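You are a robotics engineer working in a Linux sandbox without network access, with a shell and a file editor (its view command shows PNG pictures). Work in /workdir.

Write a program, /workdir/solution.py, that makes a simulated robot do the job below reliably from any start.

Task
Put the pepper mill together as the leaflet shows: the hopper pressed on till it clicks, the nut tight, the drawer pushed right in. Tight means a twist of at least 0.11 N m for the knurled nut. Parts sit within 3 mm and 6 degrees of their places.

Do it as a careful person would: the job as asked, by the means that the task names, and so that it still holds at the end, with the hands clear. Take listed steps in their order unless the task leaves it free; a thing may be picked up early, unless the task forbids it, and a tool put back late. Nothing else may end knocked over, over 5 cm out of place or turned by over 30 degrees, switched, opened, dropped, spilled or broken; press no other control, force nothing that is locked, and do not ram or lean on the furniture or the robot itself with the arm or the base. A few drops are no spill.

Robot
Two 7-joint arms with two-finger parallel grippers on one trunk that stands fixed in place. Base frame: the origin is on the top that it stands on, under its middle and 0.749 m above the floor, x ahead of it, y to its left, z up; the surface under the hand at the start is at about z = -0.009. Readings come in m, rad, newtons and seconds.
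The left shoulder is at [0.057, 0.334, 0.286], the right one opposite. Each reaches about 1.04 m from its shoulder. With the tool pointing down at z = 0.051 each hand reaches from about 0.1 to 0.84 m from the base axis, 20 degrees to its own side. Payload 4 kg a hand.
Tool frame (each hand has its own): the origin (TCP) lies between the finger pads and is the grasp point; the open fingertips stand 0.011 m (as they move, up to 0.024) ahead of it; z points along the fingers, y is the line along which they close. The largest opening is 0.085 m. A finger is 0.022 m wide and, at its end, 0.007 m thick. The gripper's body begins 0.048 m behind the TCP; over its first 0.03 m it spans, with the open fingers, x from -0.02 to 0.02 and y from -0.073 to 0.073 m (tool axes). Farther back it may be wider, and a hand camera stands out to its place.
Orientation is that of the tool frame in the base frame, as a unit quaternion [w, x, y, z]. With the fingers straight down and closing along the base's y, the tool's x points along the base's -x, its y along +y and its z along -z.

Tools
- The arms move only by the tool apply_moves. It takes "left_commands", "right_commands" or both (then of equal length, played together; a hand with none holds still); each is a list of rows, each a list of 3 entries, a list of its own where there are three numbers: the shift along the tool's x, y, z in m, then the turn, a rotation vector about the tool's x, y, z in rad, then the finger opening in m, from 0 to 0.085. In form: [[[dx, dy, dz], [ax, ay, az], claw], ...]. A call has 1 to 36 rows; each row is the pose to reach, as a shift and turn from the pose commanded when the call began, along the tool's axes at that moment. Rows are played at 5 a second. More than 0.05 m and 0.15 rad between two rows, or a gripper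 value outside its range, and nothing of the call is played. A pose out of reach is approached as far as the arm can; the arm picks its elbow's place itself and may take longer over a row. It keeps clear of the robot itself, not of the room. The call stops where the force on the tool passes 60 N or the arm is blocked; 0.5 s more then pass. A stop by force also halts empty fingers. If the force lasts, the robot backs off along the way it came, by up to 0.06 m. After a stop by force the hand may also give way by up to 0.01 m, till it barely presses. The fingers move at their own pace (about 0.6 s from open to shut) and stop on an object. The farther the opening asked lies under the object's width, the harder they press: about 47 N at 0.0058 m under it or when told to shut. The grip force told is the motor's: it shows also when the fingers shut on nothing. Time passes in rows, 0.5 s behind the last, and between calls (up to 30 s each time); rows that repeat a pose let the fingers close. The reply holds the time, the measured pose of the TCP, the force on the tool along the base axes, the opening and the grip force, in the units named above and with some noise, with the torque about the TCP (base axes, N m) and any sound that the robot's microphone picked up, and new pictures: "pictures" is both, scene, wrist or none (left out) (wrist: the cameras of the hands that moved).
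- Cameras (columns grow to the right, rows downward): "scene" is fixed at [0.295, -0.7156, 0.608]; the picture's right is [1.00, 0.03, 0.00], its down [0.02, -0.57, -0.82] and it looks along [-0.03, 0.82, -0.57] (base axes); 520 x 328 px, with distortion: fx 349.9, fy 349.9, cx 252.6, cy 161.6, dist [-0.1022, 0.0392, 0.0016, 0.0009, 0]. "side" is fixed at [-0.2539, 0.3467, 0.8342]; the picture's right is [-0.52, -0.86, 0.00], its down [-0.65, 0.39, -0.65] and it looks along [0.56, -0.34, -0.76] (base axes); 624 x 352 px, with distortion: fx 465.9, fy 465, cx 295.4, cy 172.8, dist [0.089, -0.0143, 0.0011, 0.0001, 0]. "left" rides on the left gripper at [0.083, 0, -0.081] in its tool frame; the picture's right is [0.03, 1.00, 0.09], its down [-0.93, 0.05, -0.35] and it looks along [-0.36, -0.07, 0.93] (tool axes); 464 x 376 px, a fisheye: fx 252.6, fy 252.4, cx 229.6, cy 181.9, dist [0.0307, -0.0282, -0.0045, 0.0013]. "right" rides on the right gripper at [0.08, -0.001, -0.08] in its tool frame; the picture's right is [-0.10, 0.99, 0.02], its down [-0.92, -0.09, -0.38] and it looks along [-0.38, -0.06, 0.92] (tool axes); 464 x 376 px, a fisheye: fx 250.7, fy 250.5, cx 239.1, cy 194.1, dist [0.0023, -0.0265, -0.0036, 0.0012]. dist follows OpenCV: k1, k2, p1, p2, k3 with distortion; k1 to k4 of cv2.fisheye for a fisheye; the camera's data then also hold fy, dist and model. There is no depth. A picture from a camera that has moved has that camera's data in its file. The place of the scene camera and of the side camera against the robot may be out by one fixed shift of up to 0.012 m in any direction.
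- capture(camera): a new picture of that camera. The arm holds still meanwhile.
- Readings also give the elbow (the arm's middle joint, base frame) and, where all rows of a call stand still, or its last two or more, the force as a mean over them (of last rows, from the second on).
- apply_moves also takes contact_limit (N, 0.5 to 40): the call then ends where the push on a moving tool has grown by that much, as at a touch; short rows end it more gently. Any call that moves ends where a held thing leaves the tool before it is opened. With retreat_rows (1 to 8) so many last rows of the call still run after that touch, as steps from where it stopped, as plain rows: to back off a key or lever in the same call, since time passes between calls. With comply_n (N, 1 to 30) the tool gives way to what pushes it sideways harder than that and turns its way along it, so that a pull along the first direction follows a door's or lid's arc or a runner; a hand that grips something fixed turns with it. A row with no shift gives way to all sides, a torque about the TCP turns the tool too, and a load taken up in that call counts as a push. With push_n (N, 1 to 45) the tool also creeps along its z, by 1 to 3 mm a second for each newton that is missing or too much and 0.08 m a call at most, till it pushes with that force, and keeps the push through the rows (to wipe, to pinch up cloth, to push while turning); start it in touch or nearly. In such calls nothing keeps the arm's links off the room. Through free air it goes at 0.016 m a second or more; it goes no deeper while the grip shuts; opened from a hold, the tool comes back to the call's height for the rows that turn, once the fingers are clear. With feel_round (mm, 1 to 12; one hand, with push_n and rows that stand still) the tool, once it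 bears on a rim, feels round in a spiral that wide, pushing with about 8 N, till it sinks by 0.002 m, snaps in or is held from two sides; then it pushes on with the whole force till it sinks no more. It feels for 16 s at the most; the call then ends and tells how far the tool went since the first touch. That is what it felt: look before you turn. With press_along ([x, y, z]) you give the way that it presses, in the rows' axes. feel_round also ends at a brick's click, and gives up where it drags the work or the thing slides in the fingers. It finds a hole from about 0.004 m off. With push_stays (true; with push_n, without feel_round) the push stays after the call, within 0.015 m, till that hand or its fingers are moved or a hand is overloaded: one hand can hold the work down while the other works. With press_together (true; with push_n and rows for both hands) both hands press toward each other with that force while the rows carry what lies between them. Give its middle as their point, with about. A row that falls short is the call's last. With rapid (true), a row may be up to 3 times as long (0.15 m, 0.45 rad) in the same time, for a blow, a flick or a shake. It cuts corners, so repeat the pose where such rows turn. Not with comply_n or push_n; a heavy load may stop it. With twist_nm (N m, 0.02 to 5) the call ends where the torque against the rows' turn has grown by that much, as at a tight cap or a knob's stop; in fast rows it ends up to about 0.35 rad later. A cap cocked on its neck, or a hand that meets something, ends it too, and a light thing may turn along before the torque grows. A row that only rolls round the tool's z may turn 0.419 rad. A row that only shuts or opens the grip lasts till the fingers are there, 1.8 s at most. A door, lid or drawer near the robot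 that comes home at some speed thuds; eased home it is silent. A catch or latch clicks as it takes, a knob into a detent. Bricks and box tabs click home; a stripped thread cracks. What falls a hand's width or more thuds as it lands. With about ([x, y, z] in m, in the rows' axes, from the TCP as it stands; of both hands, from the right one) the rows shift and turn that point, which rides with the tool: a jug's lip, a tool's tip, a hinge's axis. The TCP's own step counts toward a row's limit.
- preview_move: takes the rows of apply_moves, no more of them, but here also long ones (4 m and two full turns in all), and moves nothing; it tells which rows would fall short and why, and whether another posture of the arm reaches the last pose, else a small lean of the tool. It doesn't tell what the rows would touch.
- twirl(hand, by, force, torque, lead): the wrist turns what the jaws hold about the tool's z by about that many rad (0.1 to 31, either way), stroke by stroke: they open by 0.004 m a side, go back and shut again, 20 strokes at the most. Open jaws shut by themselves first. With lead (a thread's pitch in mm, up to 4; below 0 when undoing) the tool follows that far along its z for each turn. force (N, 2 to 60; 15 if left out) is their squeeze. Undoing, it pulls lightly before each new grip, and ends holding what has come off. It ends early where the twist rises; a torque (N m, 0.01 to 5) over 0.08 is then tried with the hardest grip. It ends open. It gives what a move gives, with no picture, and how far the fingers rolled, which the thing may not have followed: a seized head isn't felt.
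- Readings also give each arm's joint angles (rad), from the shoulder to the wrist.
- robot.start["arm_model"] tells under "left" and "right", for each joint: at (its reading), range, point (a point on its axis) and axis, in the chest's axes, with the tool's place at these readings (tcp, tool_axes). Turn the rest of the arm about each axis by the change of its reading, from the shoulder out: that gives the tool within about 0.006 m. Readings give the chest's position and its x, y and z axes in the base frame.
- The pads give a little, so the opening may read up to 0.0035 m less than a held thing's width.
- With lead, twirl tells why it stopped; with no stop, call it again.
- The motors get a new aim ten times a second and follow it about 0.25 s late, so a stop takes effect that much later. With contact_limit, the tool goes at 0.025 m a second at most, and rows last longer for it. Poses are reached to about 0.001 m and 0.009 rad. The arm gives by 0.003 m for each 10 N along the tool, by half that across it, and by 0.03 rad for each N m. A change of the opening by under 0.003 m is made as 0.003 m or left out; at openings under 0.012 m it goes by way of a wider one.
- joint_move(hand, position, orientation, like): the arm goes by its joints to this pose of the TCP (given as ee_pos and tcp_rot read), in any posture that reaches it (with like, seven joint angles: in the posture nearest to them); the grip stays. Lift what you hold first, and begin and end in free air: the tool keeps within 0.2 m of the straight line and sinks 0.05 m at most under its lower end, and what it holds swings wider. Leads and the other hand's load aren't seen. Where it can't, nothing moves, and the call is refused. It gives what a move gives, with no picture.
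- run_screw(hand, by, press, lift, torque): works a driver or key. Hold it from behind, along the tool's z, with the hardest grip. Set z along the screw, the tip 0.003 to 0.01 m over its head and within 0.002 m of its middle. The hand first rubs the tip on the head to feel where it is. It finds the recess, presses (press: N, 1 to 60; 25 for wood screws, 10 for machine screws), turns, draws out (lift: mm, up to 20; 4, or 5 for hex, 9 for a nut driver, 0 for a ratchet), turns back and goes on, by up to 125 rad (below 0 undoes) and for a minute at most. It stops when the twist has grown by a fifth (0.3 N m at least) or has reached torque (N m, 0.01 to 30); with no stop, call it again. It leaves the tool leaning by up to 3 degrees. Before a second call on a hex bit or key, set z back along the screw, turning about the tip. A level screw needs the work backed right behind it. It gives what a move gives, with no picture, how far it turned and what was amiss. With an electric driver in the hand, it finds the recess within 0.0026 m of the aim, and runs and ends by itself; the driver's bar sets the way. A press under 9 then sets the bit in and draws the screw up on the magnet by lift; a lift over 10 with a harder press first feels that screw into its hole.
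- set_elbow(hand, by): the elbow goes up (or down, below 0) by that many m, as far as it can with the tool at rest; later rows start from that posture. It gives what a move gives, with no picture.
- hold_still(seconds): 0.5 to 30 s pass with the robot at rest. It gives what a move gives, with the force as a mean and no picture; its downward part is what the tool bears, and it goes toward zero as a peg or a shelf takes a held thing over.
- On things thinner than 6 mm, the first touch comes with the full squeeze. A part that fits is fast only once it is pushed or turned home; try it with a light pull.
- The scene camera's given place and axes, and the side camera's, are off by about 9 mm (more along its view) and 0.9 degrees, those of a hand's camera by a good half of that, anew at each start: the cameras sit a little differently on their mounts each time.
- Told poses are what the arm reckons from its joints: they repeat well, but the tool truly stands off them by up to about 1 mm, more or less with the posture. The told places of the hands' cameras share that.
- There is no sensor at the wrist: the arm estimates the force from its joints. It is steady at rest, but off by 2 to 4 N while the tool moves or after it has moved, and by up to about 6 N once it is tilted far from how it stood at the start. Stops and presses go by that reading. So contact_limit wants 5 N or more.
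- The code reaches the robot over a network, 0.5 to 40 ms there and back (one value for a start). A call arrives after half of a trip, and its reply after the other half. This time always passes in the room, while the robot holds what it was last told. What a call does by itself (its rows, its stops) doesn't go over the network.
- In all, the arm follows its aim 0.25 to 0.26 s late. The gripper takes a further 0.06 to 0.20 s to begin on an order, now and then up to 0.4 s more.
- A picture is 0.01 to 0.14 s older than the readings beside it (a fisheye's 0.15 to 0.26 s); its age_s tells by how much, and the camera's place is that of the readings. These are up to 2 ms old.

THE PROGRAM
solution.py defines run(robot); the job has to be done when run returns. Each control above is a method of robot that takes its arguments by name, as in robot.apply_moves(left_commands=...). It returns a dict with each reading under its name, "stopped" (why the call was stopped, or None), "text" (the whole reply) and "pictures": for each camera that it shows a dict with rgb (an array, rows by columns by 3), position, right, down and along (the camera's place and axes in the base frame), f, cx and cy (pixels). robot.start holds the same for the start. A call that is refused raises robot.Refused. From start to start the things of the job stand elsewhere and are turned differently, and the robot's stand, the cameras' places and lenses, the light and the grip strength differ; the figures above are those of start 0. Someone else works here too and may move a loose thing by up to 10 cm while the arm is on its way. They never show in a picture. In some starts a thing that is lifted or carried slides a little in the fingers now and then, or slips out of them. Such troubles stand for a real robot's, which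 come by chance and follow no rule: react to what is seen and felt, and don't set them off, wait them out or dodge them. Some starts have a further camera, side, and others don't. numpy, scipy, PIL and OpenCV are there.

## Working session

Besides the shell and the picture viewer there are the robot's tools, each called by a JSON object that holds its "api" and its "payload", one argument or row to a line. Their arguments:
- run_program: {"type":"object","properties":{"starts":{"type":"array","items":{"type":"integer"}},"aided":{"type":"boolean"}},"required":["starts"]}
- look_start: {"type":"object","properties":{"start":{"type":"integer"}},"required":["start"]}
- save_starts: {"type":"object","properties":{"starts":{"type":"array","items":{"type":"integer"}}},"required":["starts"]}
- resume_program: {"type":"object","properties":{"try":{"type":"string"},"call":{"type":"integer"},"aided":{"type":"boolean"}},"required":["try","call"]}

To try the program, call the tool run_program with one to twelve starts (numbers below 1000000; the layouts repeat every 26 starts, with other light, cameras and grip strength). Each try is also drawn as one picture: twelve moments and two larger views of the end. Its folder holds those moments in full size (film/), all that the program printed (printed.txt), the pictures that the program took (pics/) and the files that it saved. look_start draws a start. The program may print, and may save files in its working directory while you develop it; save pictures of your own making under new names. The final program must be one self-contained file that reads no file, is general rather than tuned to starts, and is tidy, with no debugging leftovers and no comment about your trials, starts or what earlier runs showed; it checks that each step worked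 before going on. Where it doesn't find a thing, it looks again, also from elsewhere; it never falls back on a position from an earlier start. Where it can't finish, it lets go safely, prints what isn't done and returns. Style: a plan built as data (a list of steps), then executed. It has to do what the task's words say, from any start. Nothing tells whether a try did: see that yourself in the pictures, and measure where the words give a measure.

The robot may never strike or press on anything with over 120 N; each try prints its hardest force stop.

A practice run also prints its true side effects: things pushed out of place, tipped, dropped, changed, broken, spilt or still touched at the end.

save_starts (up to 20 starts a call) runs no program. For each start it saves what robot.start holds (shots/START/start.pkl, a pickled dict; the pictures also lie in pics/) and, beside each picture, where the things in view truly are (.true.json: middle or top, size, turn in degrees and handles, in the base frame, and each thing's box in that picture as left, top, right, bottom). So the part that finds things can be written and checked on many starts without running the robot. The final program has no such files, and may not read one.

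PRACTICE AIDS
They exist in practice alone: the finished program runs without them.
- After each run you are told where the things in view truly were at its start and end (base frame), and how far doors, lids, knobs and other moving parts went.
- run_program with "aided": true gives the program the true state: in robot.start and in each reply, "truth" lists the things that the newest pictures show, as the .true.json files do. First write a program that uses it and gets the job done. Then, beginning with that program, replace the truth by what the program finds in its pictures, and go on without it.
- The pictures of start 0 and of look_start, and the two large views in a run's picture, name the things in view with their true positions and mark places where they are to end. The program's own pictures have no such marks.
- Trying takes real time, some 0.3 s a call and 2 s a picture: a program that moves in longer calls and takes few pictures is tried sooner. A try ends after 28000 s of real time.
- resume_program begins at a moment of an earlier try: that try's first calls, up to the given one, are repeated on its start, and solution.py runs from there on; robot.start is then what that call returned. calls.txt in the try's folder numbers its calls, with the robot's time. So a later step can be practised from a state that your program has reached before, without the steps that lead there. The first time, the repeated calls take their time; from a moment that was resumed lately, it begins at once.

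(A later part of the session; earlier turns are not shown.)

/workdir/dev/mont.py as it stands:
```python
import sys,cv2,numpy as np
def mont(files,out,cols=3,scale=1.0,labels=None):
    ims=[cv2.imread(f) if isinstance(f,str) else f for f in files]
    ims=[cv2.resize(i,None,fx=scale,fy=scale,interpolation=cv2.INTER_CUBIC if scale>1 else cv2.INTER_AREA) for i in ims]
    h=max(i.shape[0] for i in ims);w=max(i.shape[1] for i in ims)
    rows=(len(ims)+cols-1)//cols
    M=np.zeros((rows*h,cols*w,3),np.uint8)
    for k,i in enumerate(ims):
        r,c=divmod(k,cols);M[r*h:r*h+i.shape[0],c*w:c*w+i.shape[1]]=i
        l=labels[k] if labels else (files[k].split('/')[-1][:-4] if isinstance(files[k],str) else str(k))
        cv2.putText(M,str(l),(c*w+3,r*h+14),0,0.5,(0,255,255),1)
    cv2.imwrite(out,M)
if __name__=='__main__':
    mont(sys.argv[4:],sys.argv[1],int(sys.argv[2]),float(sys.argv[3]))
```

{"api": "run_program", "payload": {
  "starts": [1,2,3,4,5,6,7,8,9,10,11,12],
  "aided": true
}}

```text
start 1: the program ran to its end; ended at 321 s after 174 calls; force stops 0; side effects: none; picture: runs/020_start1/film.png
truly, at the start (base frame, m): pepper mill case middle [0.128, 0.125, 0.035], turned -134.0 degrees; grinder spindle middle [0.148, -0.064, 0.047], turned -67.0 degrees; burr ring middle [0.24, 0.499, 0.005], turned -100.0 degrees; hopper lid middle [0.315, 0.02, 0.001], turned 100.0 degrees; crank middle [0.221, -0.196, 0.012], turned 151.0 degrees; pepper drawer middle [0.326, 0.149, 0.013], turned 84.0 degrees; brass hopper middle [0.292, 0.292, 0.012], turned -1.0 degrees; knurled nut middle [0.159, 0.209, 0.004], turned 117.0 degrees; pepper mill leaflet middle [0.525, -0.001, 0.139], turned -98.0 degrees; spindle block middle [0.148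, -0.064, 0.005], turned -120.0 degrees
truly, at the end (base frame, m): pepper mill case middle [0.128, 0.125, 0.035], turned -134.0 degrees; grinder spindle middle [0.148, -0.064, 0.047], turned -67.0 degrees; burr ring middle [0.24, 0.499, 0.005], turned -100.0 degrees; hopper lid middle [0.315, 0.02, 0.001], turned 100.0 degrees; crank middle [0.141, -0.173, 0.012], turned 154.0 degrees; pepper drawer middle [0.326, 0.149, 0.013], turned 84.0 degrees; brass hopper middle [0.292, 0.292, 0.012], turned -1.0 degrees; knurled nut middle [0.159, 0.209, 0.004], turned 117.0 degrees

start 2: the program ran to its end; ended at 333 s after 171 calls; force stops 0; side effects: none; picture: runs/020_start2/film.png
truly, at the start (base frame, m): pepper mill case middle [0.283, -0.009, 0.033], turned -105.0 degrees; grinder spindle middle [0.076, -0.109, 0.046], turned 142.0 degrees; burr ring middle [0.254, 0.22, 0.002], turned 100.0 degrees; hopper lid middle [0.111, 0.092, -0.002], turned -9.0 degrees; crank middle [0.369, -0.259, 0.009], turned 161.0 degrees; pepper drawer middle [0.284, 0.112, 0.011], turned -143.0 degrees; brass hopper middle [0.034, 0.173, 0.009], turned -130.0 degrees; knurled nut middle [0.23, 0.306, 0.001], turned 20.0 degrees; pepper mill leaflet middle [0.521, 0.129, 0.122], turned -70.0 degrees; pillar candle middle [0.366, -0.328, 0.027], turned -31.0 degrees; brass finial middle [0.279, -0.275, 0.002], turned -38.0 degrees; brass finial middle [0.179, -0.244, 0.002], turned -64.0 degrees; wide pane middle [0.241, -0.411, 0.058], turned 4.0 degrees; brass finial middle [0.239, -0.358, 0.002], turned -86.0 degrees
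truly, at the end (base frame, m): pepper mill case middle [0.283, -0.009, 0.033], turned -105.0 degrees; grinder spindle middle [0.076, -0.109, 0.046], turned 142.0 degrees; burr ring middle [0.319, 0.262, 0.002], turned 100.0 degrees; hopper lid middle [0.111, 0.092, -0.002], turned -9.0 degrees; crank middle [0.369, -0.259, 0.009], turned 161.0 degrees; pepper drawer middle [0.284, 0.112, 0.011], turned -143.0 degrees; brass hopper middle [0.034, 0.173, 0.009], turned -130.0 degrees; knurled nut middle [0.23, 0.306, 0.001], turned 20.0 degrees

start 3: the program ran to its end; ended at 289 s after 165 calls; force stops 0; side effects: none; picture: runs/020_start3/film.png
truly, at the start (base frame, m): pepper mill case middle [0.246, -0.098, 0.035], turned 106.0 degrees; grinder spindle middle [0.185, -0.241, 0.048], turned -74.0 degrees; burr ring middle [0.36, 0.119, 0.003], turned -75.0 degrees; hopper lid middle [0.378, -0.102, -0.001], turned -26.0 degrees; crank middle [0.288, -0.316, 0.01], turned -179.0 degrees; pepper drawer middle [0.187, 0.015, 0.012], turned -5.0 degrees; brass hopper middle [0.059, 0.149, 0.01], turned -94.0 degrees; knurled nut middle [0.078, -0.06, 0.002], turned 107.0 degrees; pepper mill leaflet middle [0.548, -0.072, 0.132], turned -86.0 degrees; pillar candle middle [0.349, -0.391, 0.028], turned -44.0 degrees; lantern leaflet middle [0.591, -0.753, 0.132], turned -85.0 degrees; wide pane middle [0.243, -0.525, 0.051], turned 3.0 degrees; brass finial middle [0.277, -0.461, 0.003], turned -85.0 degrees; wide pane middle [0.245, -0.564, 0.051], turned 3.0 degrees; brass finial middle [0.272, -0.387, 0.003], turned -82.0 degrees; narrow pane middle [0.247, -0.604, 0.051], turned 3.0 degrees
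truly, at the end (base frame, m): pepper mill case middle [0.246, -0.098, 0.035], turned 106.0 degrees; grinder spindle middle [0.185, -0.241, 0.048], turned -74.0 degrees; burr ring middle [0.36, 0.119, 0.003], turned -75.0 degrees; hopper lid middle [0.375, -0.006, -0.001], turned -25.0 degrees; crank middle [0.288, -0.316, 0.01], turned -179.0 degrees; pepper drawer middle [0.187, 0.015, 0.012], turned -5.0 degrees; brass hopper middle [0.059, 0.149, 0.01], turned -94.0 degrees; knurled nut middle [0.078, -0.06, 0.002], turned 107.0 degrees
grinder spindle joint_move was refused: it found no way there; nothing moved
grinder spindle joint_move was refused: it found no way there; nothing moved
grinder spindle 1

start 4: the program ran to its end; ended at 315 s after 171 calls; force stops 0; side effects: none; picture: runs/020_start4/film.png
truly, at the start (base frame, m): pepper mill case middle [0.381, 0.068, 0.032], turned -160.0 degrees; grinder spindle middle [0.27, -0.152, 0.044], turned 49.0 degrees; burr ring middle [0.38, -0.065, 0.003], turned 122.0 degrees; hopper lid middle [0.134, -0.004, -0.001], turned -107.0 degrees; crank middle [0.231, -0.266, 0.01], turned -63.0 degrees; pepper drawer middle [0.109, 0.115, 0.011], turned -23.0 degrees; brass hopper middle [0.229, 0.368, 0.01], turned 86.0 degrees; knurled nut middle [0.229, 0.085, 0.002], turned 0.0 degrees; pepper mill leaflet middle [0.565, -0.084, 0.136], turned -94.0 degrees; spindle block middle [0.27, -0.152, 0.004], turned -101.0 degrees; brass finial middle [0.305, -0.323, 0.005], turned -77.0 degrees; pillar candle middle [0.354, -0.407, 0.028], turned -81.0 degrees
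truly, at the end (base frame, m): pepper mill case middle [0.381, 0.068, 0.032], turned -160.0 degrees; grinder spindle middle [0.27, -0.152, 0.044], turned 49.0 degrees; burr ring middle [0.306, -0.046, 0.003], turned 122.0 degrees; hopper lid middle [0.134, -0.004, -0.001], turned -107.0 degrees; crank middle [0.231, -0.266, 0.01], turned -63.0 degrees; pepper drawer middle [0.109, 0.115, 0.011], turned -23.0 degrees; brass hopper middle [0.229, 0.368, 0.01], turned 86.0 degrees; knurled nut middle [0.229, 0.085, 0.002], turned 0.0 degrees

start 5: the program ran to its end; ended at 318 s after 172 calls; force stops 0; side effects: none; picture: runs/020_start5/film.png
truly, at the start (base frame, m): pepper mill case middle [0.353, -0.203, 0.037], turned 124.0 degrees; grinder spindle middle [0.182, -0.293, 0.049], turned 104.0 degrees; burr ring middle [0.206, -0.093, 0.007], turned 170.0 degrees; hopper lid middle [0.368, -0.321, 0.003], turned -7.0 degrees; crank middle [0.246, -0.189, 0.014], turned -130.0 degrees; pepper drawer middle [0.215, 0.004, 0.015], turned 51.0 degrees; brass hopper middle [0.284, 0.199, 0.014], turned -29.0 degrees; knurled nut middle [0.227, 0.115, 0.006], turned 163.0 degrees; pepper mill leaflet middle [0.543, -0.15, 0.134], turned -92.0 degrees; pillar candle middle [0.297, -0.456, 0.028], turned -73.0 degrees; brass finial middle [0.244, -0.418, 0.007], turned -62.0 degrees; spindle block middle [0.182, -0.293, 0.007], turned -91.0 degrees; brass finial middle [0.188, -0.39, 0.007], turned -88.0 degrees; brass finial middle [0.236, -0.5, 0.007], turned -110.0 degrees; wide pane middle [0.193, -0.565, 0.059], turned 0.0 degrees
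truly, at the end (base frame, m): pepper mill case middle [0.353, -0.203, 0.037], turned 124.0 degrees; grinder spindle middle [0.182, -0.293, 0.049], turned 104.0 degrees; burr ring middle [0.213, -0.156, 0.007], turned 174.0 degrees; hopper lid middle [0.368, -0.321, 0.003], turned -7.0 degrees; crank middle [0.246, -0.189, 0.014], turned -130.0 degrees; pepper drawer middle [0.215, 0.004, 0.015], turned 51.0 degrees; brass hopper middle [0.284, 0.199, 0.014], turned -29.0 degrees; knurled nut middle [0.227, 0.115, 0.006], turned 163.0 degrees

start 6: the program ran to its end; ended at 365 s after 184 calls; force stops 0; side effects: none; picture: runs/020_start6/film.png
truly, at the start (base frame, m): pepper mill case middle [0.305, -0.131, 0.04], turned -174.0 degrees; grinder spindle middle [0.334, -0.264, 0.053], turned 30.0 degrees; burr ring middle [0.258, 0.165, 0.009], turned 62.0 degrees; hopper lid middle [0.146, -0.255, 0.004], turned 168.0 degrees; crank middle [0.214, -0.352, 0.016], turned -179.0 degrees; pepper drawer middle [0.105, -0.094, 0.017], turned 127.0 degrees; brass hopper middle [0.049, 0.132, 0.016], turned -154.0 degrees; knurled nut middle [0.271, -0.006, 0.008], turned 15.0 degrees; pepper mill leaflet middle [0.545, -0.203, 0.126], turned -83.0 degrees; pillar candle middle [0.377, -0.472, 0.031], turned -47.0 degrees; spindle block middle [0.334, -0.264, 0.009], turned -75.0 degrees; brass finial middle [0.253, -0.417, 0.009], turned -94.0 degrees; brass finial middle [0.293, -0.504, 0.009], turned -88.0 degrees; wide pane middle [0.276, -0.567, 0.065], turned 2.0 degrees; brass finial middle [0.187, -0.433, 0.009], turned -140.0 degrees; wide pane middle [0.277, -0.612, 0.065], turned 2.0 degrees
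truly, at the end (base frame, m): pepper mill case middle [0.305, -0.131, 0.04], turned -174.0 degrees; grinder spindle middle [0.334, -0.264, 0.053], turned 30.0 degrees; burr ring middle [0.258, 0.165, 0.009], turned 62.0 degrees; hopper lid middle [0.146, -0.255, 0.004], turned 168.0 degrees; crank middle [0.214, -0.352, 0.016], turned -179.0 degrees; pepper drawer middle [0.105, -0.094, 0.017], turned 127.0 degrees; brass hopper middle [0.049, 0.132, 0.016], turned -154.0 degrees; knurled nut middle [0.247, 0.083, 0.008], turned 12.0 degrees

start 7: the program ran to its end; ended at 331 s after 171 calls; force stops 0; side effects: none; picture: runs/020_start7/film.png
truly, at the start (base frame, m): pepper mill case middle [0.303, -0.189, 0.03], turned 21.0 degrees; grinder spindle middle [0.16, -0.107, 0.042], turned -9.0 degrees; burr ring middle [0.091, 0.035, 0.0], turned -88.0 degrees; hopper lid middle [0.3, -0.048, -0.005], turned 126.0 degrees; crank middle [0.086, -0.215, 0.007], turned 22.0 degrees; pepper drawer middle [0.176, -0.002, 0.008], turned 47.0 degrees; brass hopper middle [0.233, 0.214, 0.007], turned 142.0 degrees; knurled nut middle [0.107, 0.183, -0.001], turned 128.0 degrees; pepper mill leaflet middle [0.505, -0.114, 0.116], turned -81.0 degrees; pillar candle middle [0.337, -0.393, 0.023], turned -53.0 degrees; wide pane middle [0.221, -0.468, 0.055], turned 3.0 degrees; wide pane middle [0.223, -0.512, 0.055], turned 3.0 degrees; narrow pane middle [0.226, -0.556, 0.055], turned 3.0 degrees; narrow pane middle [0.228, -0.6, 0.055], turned 3.0 degrees; lantern leaflet middle [0.524, -0.73, 0.116], turned -99.0 degrees; brass finial middle [0.247, -0.327, 0.0], turned -64.0 degrees
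truly, at the end (base frame, m): pepper mill case middle [0.303, -0.189, 0.03], turned 21.0 degrees; grinder spindle middle [0.16, -0.107, 0.042], turned -9.0 degrees; burr ring middle [0.091, 0.035, 0.0], turned -88.0 degrees; hopper lid middle [0.3, -0.048, -0.005], turned 126.0 degrees; crank middle [0.086, -0.215, 0.007], turned 22.0 degrees; pepper drawer middle [0.176, -0.002, 0.008], turned 47.0 degrees; brass hopper middle [0.233, 0.214, 0.007], turned 142.0 degrees; knurled nut middle [0.107, 0.183, -0.001], turned 128.0 degrees

start 8: the program ran to its end; ended at 303 s after 168 calls; force stops 0; side effects: none; picture: runs/020_start8/film.png
truly, at the start (base frame, m): pepper mill case middle [0.138, 0.205, 0.036], turned -150.0 degrees; grinder spindle middle [0.154, 0.034, 0.048], turned -30.0 degrees; burr ring middle [0.24, 0.28, 0.007], turned -4.0 degrees; hopper lid middle [0.252, -0.078, 0.003], turned -114.0 degrees; crank middle [0.367, -0.004, 0.014], turned -82.0 degrees; pepper drawer middle [0.328, 0.132, 0.015], turned -162.0 degrees; brass hopper middle [0.237, 0.443, 0.014], turned -161.0 degrees; knurled nut middle [0.289, 0.37, 0.006], turned 53.0 degrees; pepper mill leaflet middle [0.557, 0.108, 0.124], turned -97.0 degrees; spindle block middle [0.154, 0.034, 0.007], turned -103.0 degrees; brass finial middle [0.235, -0.211, 0.008], turned -87.0 degrees; brass finial middle [0.262, -0.273, 0.008], turned -46.0 degrees; pillar candle middle [0.314, -0.309, 0.028], turned -63.0 degrees; brass finial middle [0.155, -0.228, 0.008], turned -88.0 degrees
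truly, at the end (base frame, m): pepper mill case middle [0.138, 0.205, 0.036], turned -150.0 degrees; grinder spindle middle [0.154, 0.034, 0.048], turned -30.0 degrees; burr ring middle [0.24, 0.28, 0.007], turned -4.0 degrees; hopper lid middle [0.252, -0.078, 0.003], turned -114.0 degrees; crank middle [0.367, -0.004, 0.014], turned -82.0 degrees; pepper drawer middle [0.328, 0.132, 0.015], turned -162.0 degrees; brass hopper middle [0.237, 0.443, 0.014], turned -161.0 degrees; knurled nut middle [0.289, 0.37, 0.006], turned 53.0 degrees

start 9: the program ran to its end; ended at 317 s after 176 calls; force stops 0; side effects: none; picture: runs/020_start9/film.png
truly, at the start (base frame, m): pepper mill case middle [0.347, -0.052, 0.034], turned 20.0 degrees; grinder spindle middle [0.524, -0.046, 0.046], turned -134.0 degrees; burr ring middle [0.216, -0.021, 0.004], turned 103.0 degrees; hopper lid middle [0.465, -0.232, -0.001], turned -54.0 degrees; crank middle [0.362, -0.203, 0.01], turned 66.0 degrees; pepper drawer middle [0.241, -0.109, 0.012], turned 117.0 degrees; brass hopper middle [0.117, -0.15, 0.01], turned -109.0 degrees; knurled nut middle [0.248, 0.028, 0.003], turned -104.0 degrees; pepper mill leaflet middle [0.431, 0.21, 0.135], turned -6.0 degrees; spindle block middle [0.524, -0.046, 0.004], turned -11.0 degrees; brass finial middle [0.612, -0.048, 0.004], turned 52.0 degrees; brass finial middle [0.646, -0.081, 0.004], turned 17.0 degrees; pillar candle middle [0.723, 0.038, 0.024], turned 23.0 degrees; brass finial middle [0.698, -0.054, 0.004], turned -1.0 degrees; wide pane middle [0.77, -0.049, 0.056], turned 92.0 degrees
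truly, at the end (base frame, m): pepper mill case middle [0.347, -0.052, 0.034], turned 20.0 degrees; grinder spindle middle [0.524, -0.046, 0.046], turned -134.0 degrees; burr ring middle [0.216, -0.021, 0.004], turned 103.0 degrees; hopper lid middle [0.465, -0.232, -0.001], turned -54.0 degrees; crank middle [0.362, -0.203, 0.01], turned 66.0 degrees; pepper drawer middle [0.241, -0.109, 0.012], turned 117.0 degrees; brass hopper middle [0.117, -0.15, 0.01], turned -109.0 degrees; knurled nut middle [0.248, 0.028, 0.003], turned -104.0 degrees

start 10: the program ran to its end; ended at 314 s after 175 calls; force stops 0; side effects: none; picture: runs/020_start10/film.png
truly, at the start (base frame, m): pepper mill case middle [0.306, -0.11, 0.029], turned -93.0 degrees; grinder spindle middle [0.521, -0.011, 0.041], turned -106.0 degrees; burr ring middle [0.421, -0.205, 0.0], turned -16.0 degrees; hopper lid middle [0.444, -0.021, -0.004], turned -139.0 degrees; crank middle [0.504, 0.091, 0.007], turned 116.0 degrees; pepper drawer middle [0.234, 0.049, 0.008], turned 37.0 degrees; brass hopper middle [0.174, -0.32, 0.007], turned -170.0 degrees; knurled nut middle [0.233, -0.202, -0.001], turned -137.0 degrees; spindle block middle [0.521, -0.011, 0.0], turned -11.0 degrees; pepper mill leaflet middle [0.462, 0.262, 0.129], turned 9.0 degrees; pillar candle middle [0.707, 0.025, 0.024], turned -36.0 degrees; brass finial middle [0.681, -0.035, 0.0], turned 40.0 degrees; brass finial middle [0.688, -0.08, 0.0], turned -9.0 degrees
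truly, at the end (base frame, m): pepper mill case middle [0.306, -0.11, 0.029], turned -93.0 degrees; grinder spindle middle [0.521, -0.011, 0.041], turned -106.0 degrees; burr ring middle [0.421, -0.205, 0.0], turned -16.0 degrees; hopper lid middle [0.444, -0.021, -0.004], turned -139.0 degrees; crank middle [0.504, 0.091, 0.007], turned 116.0 degrees; pepper drawer middle [0.234, 0.049, 0.008], turned 37.0 degrees; brass hopper middle [0.174, -0.32, 0.007], turned -170.0 degrees; knurled nut middle [0.233, -0.202, -0.001], turned -137.0 degrees

start 11: the program ran to its end; ended at 312 s after 169 calls; force stops 0; side effects: none; picture: runs/020_start11/film.png
truly, at the start (base frame, m): pepper mill case middle [0.419, -0.033, 0.032], turned 49.0 degrees; grinder spindle middle [0.44, -0.184, 0.044], turned -47.0 degrees; burr ring middle [0.187, -0.209, 0.003], turned -46.0 degrees; hopper lid middle [0.424, -0.275, -0.001], turned -162.0 degrees; crank middle [0.589, -0.117, 0.01], turned 131.0 degrees; pepper drawer middle [0.325, -0.227, 0.011], turned -27.0 degrees; brass hopper middle [0.137, -0.125, 0.01], turned 148.0 degrees; knurled nut middle [0.215, -0.023, 0.002], turned 134.0 degrees; pepper mill leaflet middle [0.455, 0.181, 0.131], turned 13.0 degrees; spindle block middle [0.44, -0.184, 0.004], turned -11.0 degrees; pillar candle middle [0.701, -0.03, 0.027], turned 12.0 degrees
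truly, at the end (base frame, m): pepper mill case middle [0.419, -0.033, 0.032], turned 49.0 degrees; grinder spindle middle [0.44, -0.184, 0.044], turned -47.0 degrees; burr ring middle [0.187, -0.209, 0.003], turned -46.0 degrees; hopper lid middle [0.424, -0.275, -0.001], turned -162.0 degrees; crank middle [0.589, -0.117, 0.01], turned 131.0 degrees; pepper drawer middle [0.325, -0.227, 0.011], turned -27.0 degrees; brass hopper middle [0.137, -0.125, 0.01], turned 148.0 degrees; knurled nut middle [0.215, -0.023, 0.002], turned 134.0 degrees

start 12: the program ran to its end; ended at 310 s after 171 calls; force stops 0; side effects: none; picture: runs/020_start12/film.png
truly, at the start (base frame, m): pepper mill case middle [0.701, -0.328, 0.031], turned -122.0 degrees; grinder spindle middle [0.342, -0.313, 0.043], turned 132.0 degrees; burr ring middle [0.727, -0.484, 0.0], turned 4.0 degrees; hopper lid middle [0.526, -0.188, -0.004], turned 174.0 degrees; crank middle [0.426, -0.237, 0.007], turned -40.0 degrees; pepper drawer middle [0.488, -0.546, 0.009], turned 38.0 degrees; brass hopper middle [0.788, -0.532, 0.007], turned -18.0 degrees; knurled nut middle [0.574, -0.365, -0.001], turned 41.0 degrees; pepper mill leaflet middle [0.279, -0.61, 0.122], turned 118.0 degrees; wide pane middle [0.22, -0.079, 0.057], turned -137.0 degrees; brass finial middle [0.326, -0.12, 0.001], turned 133.0 degrees; wide pane middle [0.189, -0.047, 0.057], turned -137.0 degrees; spindle block middle [0.342, -0.313, 0.001], turned 168.0 degrees; brass finial middle [0.318, -0.189, 0.001], turned 138.0 degrees; brass finial middle [0.258, -0.117, 0.001], turned 138.0 degrees; narrow pane middle [0.158, -0.014, 0.057], turned -137.0 degrees
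truly, at the end (base frame, m): pepper mill case middle [0.701, -0.328, 0.031], turned -122.0 degrees; grinder spindle middle [0.342, -0.313, 0.043], turned 132.0 degrees; burr ring middle [0.727, -0.484, 0.0], turned 4.0 degrees; hopper lid middle [0.526, -0.188, -0.004], turned 174.0 degrees; crank middle [0.426, -0.237, 0.007], turned -40.0 degrees; pepper drawer middle [0.488, -0.546, 0.009], turned 38.0 degrees; brass hopper middle [0.865, -0.495, 0.007], turned -19.0 degrees; knurled nut middle [0.574, -0.365, -0.001], turned 41.0 degrees
```

{"api": "run_program", "payload": {
  "starts": [13,15,16,17,18,19,20,21,22,23,24,25],
  "aided": true
}}

```text
start 13: the program ran to its end; ended at 309 s after 167 calls; force stops 0; side effects: none; picture: runs/021_start13/film.png
truly, at the start (base frame, m): pepper mill case middle [0.365, -0.257, 0.032], turned 115.0 degrees; grinder spindle middle [0.172, -0.232, 0.044], turned 16.0 degrees; burr ring middle [0.309, 0.098, 0.002], turned 144.0 degrees; hopper lid middle [0.343, -0.106, -0.002], turned -111.0 degrees; crank middle [0.268, -0.099, 0.009], turned 114.0 degrees; pepper drawer middle [0.219, 0.017, 0.01], turned 145.0 degrees; brass hopper middle [0.066, 0.193, 0.009], turned 43.0 degrees; knurled nut middle [0.194, 0.349, 0.001], turned 54.0 degrees; pepper mill leaflet middle [0.566, -0.086, 0.129], turned -93.0 degrees; pillar candle middle [0.351, -0.401, 0.024], turned -104.0 degrees; brass finial middle [0.293, -0.41, 0.003], turned -55.0 degrees; wide pane middle [0.282, -0.517, 0.057], turned 5.0 degrees; brass finial middle [0.312, -0.456, 0.003], turned -87.0 degrees; spindle block middle [0.172, -0.232, 0.002], turned -56.0 degrees; brass finial middle [0.191, -0.402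, 0.003], turned -64.0 degrees; wide pane middle [0.286, -0.56, 0.057], turned 5.0 degrees
truly, at the end (base frame, m): pepper mill case middle [0.365, -0.257, 0.032], turned 115.0 degrees; grinder spindle middle [0.172, -0.232, 0.044], turned 16.0 degrees; burr ring middle [0.309, 0.098, 0.002], turned 144.0 degrees; hopper lid middle [0.343, -0.106, -0.002], turned -111.0 degrees; crank middle [0.268, -0.099, 0.009], turned 114.0 degrees; pepper drawer middle [0.219, 0.017, 0.01], turned 145.0 degrees; brass hopper middle [0.066, 0.193, 0.009], turned 43.0 degrees; knurled nut middle [0.183, 0.427, 0.001], turned 54.0 degrees
grinder spindle joint_move was refused: it found no way there; nothing moved
grinder spindle 2

start 15: the program ran to its end; ended at 312 s after 171 calls; force stops 0; side effects: none; picture: runs/021_start15/film.png
truly, at the start (base frame, m): pepper mill case middle [0.312, 0.088, 0.036], turned 0.0 degrees; grinder spindle middle [0.114, -0.045, 0.048], turned -64.0 degrees; burr ring middle [0.325, 0.349, 0.006], turned 162.0 degrees; hopper lid middle [0.249, -0.045, 0.002], turned -153.0 degrees; crank middle [0.198, 0.091, 0.013], turned -95.0 degrees; pepper drawer middle [0.179, 0.235, 0.014], turned 85.0 degrees; brass hopper middle [0.227, 0.456, 0.013], turned 80.0 degrees; knurled nut middle [0.375, 0.161, 0.005], turned 137.0 degrees; pepper mill leaflet middle [0.553, 0.084, 0.122], turned -102.0 degrees; pillar candle middle [0.353, -0.212, 0.027], turned -145.0 degrees
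truly, at the end (base frame, m): pepper mill case middle [0.312, 0.088, 0.036], turned 0.0 degrees; grinder spindle middle [0.114, -0.045, 0.048], turned -64.0 degrees; burr ring middle [0.325, 0.349, 0.006], turned 162.0 degrees; hopper lid middle [0.249, -0.045, 0.002], turned -153.0 degrees; crank middle [0.198, 0.091, 0.013], turned -95.0 degrees; pepper drawer middle [0.179, 0.235, 0.014], turned 85.0 degrees; brass hopper middle [0.227, 0.456, 0.013], turned 80.0 degrees; knurled nut middle [0.375, 0.161, 0.005], turned 137.0 degrees

start 16: the program ran to its end; ended at 310 s after 169 calls; force stops 0; side effects: none; picture: runs/021_start16/film.png
truly, at the start (base frame, m): pepper mill case middle [0.392, 0.025, 0.033], turned -96.0 degrees; grinder spindle middle [0.492, -0.192, 0.046], turned -87.0 degrees; burr ring middle [0.341, -0.103, 0.002], turned -53.0 degrees; hopper lid middle [0.627, 0.044, -0.002], turned -30.0 degrees; crank middle [0.501, -0.041, 0.009], turned -146.0 degrees; pepper drawer middle [0.262, -0.103, 0.011], turned 33.0 degrees; brass hopper middle [0.097, -0.124, 0.009], turned -164.0 degrees; knurled nut middle [0.305, -0.235, 0.001], turned -54.0 degrees; pepper mill leaflet middle [0.453, 0.237, 0.135], turned -4.0 degrees; spindle block middle [0.492, -0.192, 0.002], turned 9.0 degrees; pillar candle middle [0.735, 0.075, 0.024], turned 38.0 degrees; brass finial middle [0.669, -0.12, 0.002], turned 3.0 degrees; brass finial middle [0.699, -0.089, 0.002], turned 14.0 degrees; brass finial middle [0.746, -0.027, 0.002], turned 17.0 degrees; wide pane middle [0.814, -0.011, 0.056], turned 125.0 degrees
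truly, at the end (base frame, m): pepper mill case middle [0.392, 0.025, 0.033], turned -96.0 degrees; grinder spindle middle [0.492, -0.192, 0.046], turned -87.0 degrees; burr ring middle [0.341, -0.103, 0.002], turned -53.0 degrees; hopper lid middle [0.627, 0.044, -0.002], turned -30.0 degrees; crank middle [0.501, -0.041, 0.009], turned -146.0 degrees; pepper drawer middle [0.262, -0.103, 0.011], turned 33.0 degrees; brass hopper middle [0.097, -0.124, 0.009], turned -164.0 degrees; knurled nut middle [0.305, -0.235, 0.001], turned -54.0 degrees

start 17: the program ran to its end; ended at 339 s after 173 calls; force stops 0; side effects: none; picture: runs/021_start17/film.png
truly, at the start (base frame, m): pepper mill case middle [0.286, 0.112, 0.04], turned -19.0 degrees; grinder spindle middle [0.197, 0.012, 0.052], turned -83.0 degrees; burr ring middle [0.162, 0.448, 0.008], turned -46.0 degrees; hopper lid middle [0.064, 0.163, 0.003], turned 83.0 degrees; crank middle [0.133, 0.106, 0.015], turned -162.0 degrees; pepper drawer middle [0.288, 0.334, 0.017], turned -136.0 degrees; brass hopper middle [0.322, 0.492, 0.015], turned -86.0 degrees; knurled nut middle [0.137, 0.333, 0.007], turned 63.0 degrees; pepper mill leaflet middle [0.552, 0.103, 0.128], turned -77.0 degrees; pillar candle middle [0.339, -0.168, 0.03], turned -47.0 degrees; brass finial middle [0.275, -0.115, 0.008], turned -92.0 degrees; spindle block middle [0.197, 0.012, 0.008], turned -87.0 degrees; brass finial middle [0.225, -0.143, 0.008], turned -63.0 degrees; brass finial middle [0.24, -0.186, 0.008], turned -48.0 degrees; wide pane middle [0.256, -0.279, 0.056], turned -3.0 degrees; brass finial middle [0.196, -0.215, 0.008], turned -103.0 degrees
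truly, at the end (base frame, m): pepper mill case middle [0.286, 0.112, 0.04], turned -19.0 degrees; grinder spindle middle [0.197, 0.012, 0.052], turned -83.0 degrees; burr ring middle [0.162, 0.448, 0.008], turned -46.0 degrees; hopper lid middle [0.064, 0.163, 0.003], turned 83.0 degrees; crank middle [0.133, 0.106, 0.015], turned -162.0 degrees; pepper drawer middle [0.288, 0.334, 0.017], turned -136.0 degrees; brass hopper middle [0.322, 0.492, 0.015], turned -86.0 degrees; knurled nut middle [0.137, 0.333, 0.007], turned 63.0 degrees

start 18: the program ran to its end; ended at 322 s after 175 calls; force stops 0; side effects: none; picture: runs/021_start18/film.png
truly, at the start (base frame, m): pepper mill case middle [0.078, -0.17, 0.036], turned -64.0 degrees; grinder spindle middle [0.231, -0.259, 0.048], turned 87.0 degrees; burr ring middle [0.272, 0.033, 0.007], turned -53.0 degrees; hopper lid middle [0.268, -0.385, 0.002], turned -12.0 degrees; crank middle [0.336, -0.237, 0.013], turned 101.0 degrees; pepper drawer middle [0.263, -0.146, 0.015], turned -131.0 degrees; brass hopper middle [0.077, 0.135, 0.013], turned 76.0 degrees; knurled nut middle [0.096, 0.028, 0.006], turned -155.0 degrees; pepper mill leaflet middle [0.5, -0.115, 0.128], turned -95.0 degrees; pillar candle middle [0.355, -0.488, 0.031], turned -77.0 degrees; wide pane middle [0.247, -0.589, 0.06], turned -8.0 degrees; wide pane middle [0.241, -0.631, 0.06], turned -8.0 degrees; brass finial middle [0.255, -0.461, 0.007], turned -94.0 degrees; brass finial middle [0.258, -0.527, 0.007], turned -87.0 degrees; narrow pane middle [0.235, -0.673, 0.06], turned -8.0 degrees; brass finial middle [0.21, -0.521, 0.007], turned -84.0 degrees
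truly, at the end (base frame, m): pepper mill case middle [0.078, -0.17, 0.036], turned -64.0 degrees; grinder spindle middle [0.231, -0.259, 0.048], turned 87.0 degrees; burr ring middle [0.272, 0.033, 0.007], turned -53.0 degrees; hopper lid middle [0.268, -0.385, 0.002], turned -12.0 degrees; crank middle [0.336, -0.237, 0.013], turned 101.0 degrees; pepper drawer middle [0.263, -0.146, 0.015], turned -131.0 degrees; brass hopper middle [0.077, 0.135, 0.013], turned 76.0 degrees; knurled nut middle [0.096, 0.028, 0.006], turned -155.0 degrees

start 19: the program ran to its end; ended at 310 s after 169 calls; force stops 0; side effects: none; picture: runs/021_start19/film.png
truly, at the start (base frame, m): pepper mill case middle [0.32, -0.22, 0.032], turned 89.0 degrees; grinder spindle middle [0.078, -0.132, 0.044], turned 70.0 degrees; burr ring middle [0.23, 0.007, 0.002], turned -21.0 degrees; hopper lid middle [0.178, -0.149, -0.002], turned -127.0 degrees; crank middle [0.219, -0.076, 0.009], turned -27.0 degrees; pepper drawer middle [0.14, 0.036, 0.01], turned 179.0 degrees; brass hopper middle [0.248, 0.166, 0.009], turned -57.0 degrees; knurled nut middle [0.265, 0.295, 0.001], turned -13.0 degrees; pepper mill leaflet middle [0.546, -0.086, 0.12], turned -76.0 degrees; pillar candle middle [0.318, -0.385, 0.025], turned -64.0 degrees; wide pane middle [0.24, -0.469, 0.05], turned 29.0 degrees; wide pane middle [0.26, -0.502, 0.05], turned 29.0 degrees; brass finial middle [0.255, -0.375, 0.002], turned -121.0 degrees; narrow pane middle [0.279, -0.536, 0.05], turned 29.0 degrees; narrow pane middle [0.298, -0.57, 0.05], turned 29.0 degrees; brass finial middle [0.232, -0.413, 0.002], turned -107.0 degrees
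truly, at the end (base frame, m): pepper mill case middle [0.32, -0.22, 0.032], turned 89.0 degrees; grinder spindle middle [0.078, -0.132, 0.044], turned 70.0 degrees; burr ring middle [0.23, 0.007, 0.002], turned -21.0 degrees; hopper lid middle [0.134, -0.238, -0.002], turned -127.0 degrees; crank middle [0.219, -0.076, 0.009], turned -27.0 degrees; pepper drawer middle [0.14, 0.036, 0.01], turned 179.0 degrees; brass hopper middle [0.248, 0.166, 0.009], turned -57.0 degrees; knurled nut middle [0.265, 0.295, 0.001], turned -13.0 degrees

start 20: the program ran to its end; ended at 332 s after 171 calls; force stops 0; side effects: none; picture: runs/021_start20/film.png
truly, at the start (base frame, m): pepper mill case middle [0.33, 0.072, 0.036], turned 38.0 degrees; grinder spindle middle [0.161, 0.075, 0.048], turned -35.0 degrees; burr ring middle [0.351, 0.399, 0.007], turned -26.0 degrees; hopper lid middle [0.132, 0.181, 0.003], turned 104.0 degrees; crank middle [0.389, 0.196, 0.014], turned 109.0 degrees; pepper drawer middle [0.299, 0.208, 0.015], turned 83.0 degrees; brass hopper middle [0.181, 0.358, 0.014], turned -27.0 degrees; knurled nut middle [0.354, 0.274, 0.006], turned -125.0 degrees; pepper mill leaflet middle [0.595, 0.177, 0.14], turned -108.0 degrees; spindle block middle [0.161, 0.075, 0.007], turned -117.0 degrees; pillar candle middle [0.334, -0.228, 0.032], turned -100.0 degrees; brass finial middle [0.241, -0.18, 0.009], turned -71.0 degrees; brass finial middle [0.203, -0.157, 0.009], turned -80.0 degrees; brass finial middle [0.274, -0.216, 0.009], turned -51.0 degrees
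truly, at the end (base frame, m): pepper mill case middle [0.33, 0.072, 0.036], turned 38.0 degrees; grinder spindle middle [0.161, 0.075, 0.048], turned -35.0 degrees; burr ring middle [0.351, 0.399, 0.007], turned -26.0 degrees; hopper lid middle [0.132, 0.181, 0.003], turned 104.0 degrees; crank middle [0.389, 0.196, 0.014], turned 109.0 degrees; pepper drawer middle [0.299, 0.208, 0.015], turned 83.0 degrees; brass hopper middle [0.181, 0.358, 0.014], turned -27.0 degrees; knurled nut middle [0.354, 0.274, 0.006], turned -125.0 degrees

start 21: the program ran to its end; ended at 318 s after 171 calls; force stops 0; side effects: none; picture: runs/021_start21/film.png
truly, at the start (base frame, m): pepper mill case middle [0.117, -0.168, 0.033], turned 110.0 degrees; grinder spindle middle [0.175, -0.292, 0.045], turned -2.0 degrees; burr ring middle [0.338, 0.005, 0.003], turned -174.0 degrees; hopper lid middle [0.259, -0.123, -0.001], turned -178.0 degrees; crank middle [0.355, -0.295, 0.01], turned 172.0 degrees; pepper drawer middle [0.16, -0.009, 0.011], turned 34.0 degrees; brass hopper middle [0.049, 0.171, 0.01], turned -63.0 degrees; knurled nut middle [0.318, -0.226, 0.002], turned -19.0 degrees; pepper mill leaflet middle [0.563, -0.054, 0.135], turned -84.0 degrees; wide pane middle [0.361, -0.53, 0.054], turned -24.0 degrees; pillar candle middle [0.372, -0.419, 0.029], turned -87.0 degrees; wide pane middle [0.344, -0.567, 0.054], turned -24.0 degrees; narrow pane middle [0.327, -0.604, 0.054], turned -24.0 degrees; brass finial middle [0.313, -0.392, 0.004], turned -131.0 degrees; narrow pane middle [0.31, -0.641, 0.054], turned -24.0 degrees; brass finial middle [0.288, -0.478, 0.004], turned -73.0 degrees
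truly, at the end (base frame, m): pepper mill case middle [0.074, -0.122, 0.033], turned 111.0 degrees; grinder spindle middle [0.175, -0.292, 0.045], turned -2.0 degrees; burr ring middle [0.338, 0.005, 0.003], turned -174.0 degrees; hopper lid middle [0.259, -0.123, -0.001], turned -178.0 degrees; crank middle [0.355, -0.295, 0.01], turned 172.0 degrees; pepper drawer middle [0.16, -0.009, 0.011], turned 34.0 degrees; brass hopper middle [0.049, 0.171, 0.01], turned -63.0 degrees; knurled nut middle [0.318, -0.226, 0.002], turned -19.0 degrees

start 22: the program ran to its end; ended at 311 s after 170 calls; force stops 0; side effects: none; picture: runs/021_start22/film.png
truly, at the start (base frame, m): pepper mill case middle [0.228, 0.045, 0.032], turned 172.0 degrees; grinder spindle middle [0.192, -0.162, 0.044], turned -53.0 degrees; burr ring middle [0.369, 0.096, 0.002], turned 115.0 degrees; hopper lid middle [0.372, -0.085, -0.002], turned 11.0 degrees; crank middle [0.288, -0.249, 0.009], turned -15.0 degrees; pepper drawer middle [0.32, 0.192, 0.01], turned -114.0 degrees; brass hopper middle [0.199, 0.26, 0.009], turned 141.0 degrees; knurled nut middle [0.103, 0.069, 0.001], turned 114.0 degrees; pepper mill leaflet middle [0.56, -0.009, 0.134], turned -90.0 degrees; pillar candle middle [0.366, -0.334, 0.027], turned -45.0 degrees; spindle block middle [0.192, -0.162, 0.002], turned -79.0 degrees; brass finial middle [0.289, -0.349, 0.002], turned -49.0 degrees; brass finial middle [0.206, -0.299, 0.002], turned -83.0 degrees
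truly, at the end (base frame, m): pepper mill case middle [0.228, 0.045, 0.032], turned 172.0 degrees; grinder spindle middle [0.192, -0.162, 0.044], turned -53.0 degrees; burr ring middle [0.369, 0.096, 0.002], turned 115.0 degrees; hopper lid middle [0.372, -0.085, -0.002], turned 11.0 degrees; crank middle [0.288, -0.249, 0.009], turned -15.0 degrees; pepper drawer middle [0.32, 0.192, 0.01], turned -114.0 degrees; brass hopper middle [0.199, 0.26, 0.009], turned 141.0 degrees; knurled nut middle [0.103, 0.069, 0.001], turned 114.0 degrees

start 23: the program ran to its end; ended at 331 s after 176 calls; force stops 0; side effects: none; picture: runs/021_start23/film.png
truly, at the start (base frame, m): pepper mill case middle [0.362, -0.244, 0.03], turned 175.0 degrees; grinder spindle middle [0.155, -0.167, 0.042], turned -87.0 degrees; burr ring middle [0.173, 0.273, 0.0], turned 42.0 degrees; hopper lid middle [0.149, -0.056, -0.004], turned -150.0 degrees; crank middle [0.306, -0.01, 0.007], turned -160.0 degrees; pepper drawer middle [0.226, 0.062, 0.008], turned -164.0 degrees; brass hopper middle [0.193, 0.198, 0.007], turned -76.0 degrees; knurled nut middle [0.089, 0.16, -0.001], turned -72.0 degrees; pepper mill leaflet middle [0.543, -0.111, 0.134], turned -91.0 degrees; pillar candle middle [0.274, -0.339, 0.025], turned -70.0 degrees; brass finial middle [0.21, -0.328, 0.0], turned -79.0 degrees; wide pane middle [0.203, -0.456, 0.053], turned 8.0 degrees; brass finial middle [0.215, -0.382, 0.0], turned -103.0 degrees
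truly, at the end (base frame, m): pepper mill case middle [0.362, -0.244, 0.03], turned 175.0 degrees; grinder spindle middle [0.155, -0.167, 0.042], turned -87.0 degrees; burr ring middle [0.173, 0.273, 0.0], turned 42.0 degrees; hopper lid middle [0.149, -0.056, -0.004], turned -150.0 degrees; crank middle [0.306, -0.01, 0.007], turned -160.0 degrees; pepper drawer middle [0.226, 0.062, 0.008], turned -164.0 degrees; brass hopper middle [0.193, 0.198, 0.007], turned -76.0 degrees; knurled nut middle [0.048, 0.235, -0.001], turned -74.0 degrees

start 24: the program ran to its end; ended at 306 s after 169 calls; force stops 0; side effects: none; picture: runs/021_start24/film.png
truly, at the start (base frame, m): pepper mill case middle [0.437, -0.113, 0.031], turned 89.0 degrees; grinder spindle middle [0.443, -0.239, 0.043], turned 88.0 degrees; burr ring middle [0.326, -0.076, 0.001], turned 92.0 degrees; hopper lid middle [0.53, -0.071, -0.003], turned 24.0 degrees; crank middle [0.608, -0.256, 0.008], turned 172.0 degrees; pepper drawer middle [0.319, -0.203, 0.009], turned 64.0 degrees; brass hopper middle [0.041, -0.162, 0.008], turned -81.0 degrees; knurled nut middle [0.266, -0.043, 0.0], turned 29.0 degrees; pepper mill leaflet middle [0.442, 0.195, 0.116], turned 13.0 degrees; pillar candle middle [0.695, -0.009, 0.024], turned 46.0 degrees; spindle block middle [0.443, -0.239, 0.001], turned 12.0 degrees; brass finial middle [0.716, -0.078, 0.002], turned 57.0 degrees; brass finial middle [0.652, -0.166, 0.002], turned 38.0 degrees; brass finial middle [0.733, -0.118, 0.002], turned -2.0 degrees; wide pane middle [0.802, -0.119, 0.058], turned 90.0 degrees; brass finial middle [0.749, -0.168, 0.002], turned 0.0 degrees
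truly, at the end (base frame, m): pepper mill case middle [0.437, -0.113, 0.031], turned 89.0 degrees; grinder spindle middle [0.443, -0.239, 0.043], turned 88.0 degrees; burr ring middle [0.326, -0.076, 0.001], turned 92.0 degrees; hopper lid middle [0.53, -0.071, -0.003], turned 24.0 degrees; crank middle [0.608, -0.256, 0.008], turned 172.0 degrees; pepper drawer middle [0.319, -0.203, 0.009], turned 64.0 degrees; brass hopper middle [0.041, -0.162, 0.008], turned -81.0 degrees; knurled nut middle [0.266, -0.043, 0.0], turned 29.0 degrees

start 25: the program ran to its end; ended at 305 s after 169 calls; force stops 0; side effects: none; picture: runs/021_start25/film.png
truly, at the start (base frame, m): pepper mill case middle [0.658, -0.007, 0.033], turned 63.0 degrees; grinder spindle middle [0.407, 0.219, 0.045], turned 174.0 degrees; burr ring middle [0.478, 0.158, 0.004], turned -118.0 degrees; hopper lid middle [0.475, 0.065, 0.0], turned 86.0 degrees; crank middle [0.45, -0.053, 0.011], turned 26.0 degrees; pepper drawer middle [0.64, 0.125, 0.012], turned -155.0 degrees; brass hopper middle [0.897, 0.137, 0.011], turned -12.0 degrees; knurled nut middle [0.695, 0.288, 0.003], turned -73.0 degrees; spindle block middle [0.407, 0.219, 0.005], turned 157.0 degrees; pepper mill leaflet middle [0.546, -0.235, 0.124], turned 176.0 degrees; brass finial middle [0.243, 0.162, 0.006], turned 176.0 degrees; brass finial middle [0.244, 0.068, 0.006], turned -170.0 degrees; pillar candle middle [0.139, 0.033, 0.026], turned 123.0 degrees; brass finial middle [0.154, 0.157, 0.006], turned 176.0 degrees
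truly, at the end (base frame, m): pepper mill case middle [0.658, -0.007, 0.033], turned 63.0 degrees; grinder spindle middle [0.407, 0.219, 0.045], turned 174.0 degrees; burr ring middle [0.478, 0.158, 0.004], turned -118.0 degrees; hopper lid middle [0.475, 0.065, 0.0], turned 86.0 degrees; crank middle [0.45, -0.053, 0.011], turned 26.0 degrees; pepper drawer middle [0.64, 0.125, 0.012], turned -155.0 degrees; brass hopper middle [0.897, 0.137, 0.011], turned -12.0 degrees; knurled nut middle [0.695, 0.288, 0.003], turned -73.0 degrees
```

```bash
cd /workdir && mkdir -p data && for d in runs/019_* runs/020_* runs/021_*; do cp $d/data.pkl data/${d##*start}.pkl; done; cat > dev/dat.py <<'E'
import pickle,sys,numpy as np,cv2
sys.path.insert(0,'/workdir/dev')
from mont import mont
def load(s): return pickle.load(open(f'/workdir/data/{s}.pkl','rb'))
E
python - <<'E'
import sys;sys.path.insert(0,'dev')
from dat import *
ims=[]
for s in range(1,26):
    if s==14: continue
    P=[p for p in load(s)['pics'] if p['tag']=='survey' and p['cam']==('left' if s%2 else 'right')]
    ims.append(P[4 if s in(9,10,11,16,24,25) else 2 if s==12 else 5]['rgb'][:,:,::-1])
mont(ims,'/tmp/m.png',6,0.72,[s for s in range(1,26) if s!=14])
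E
```

```text
(no output)
```

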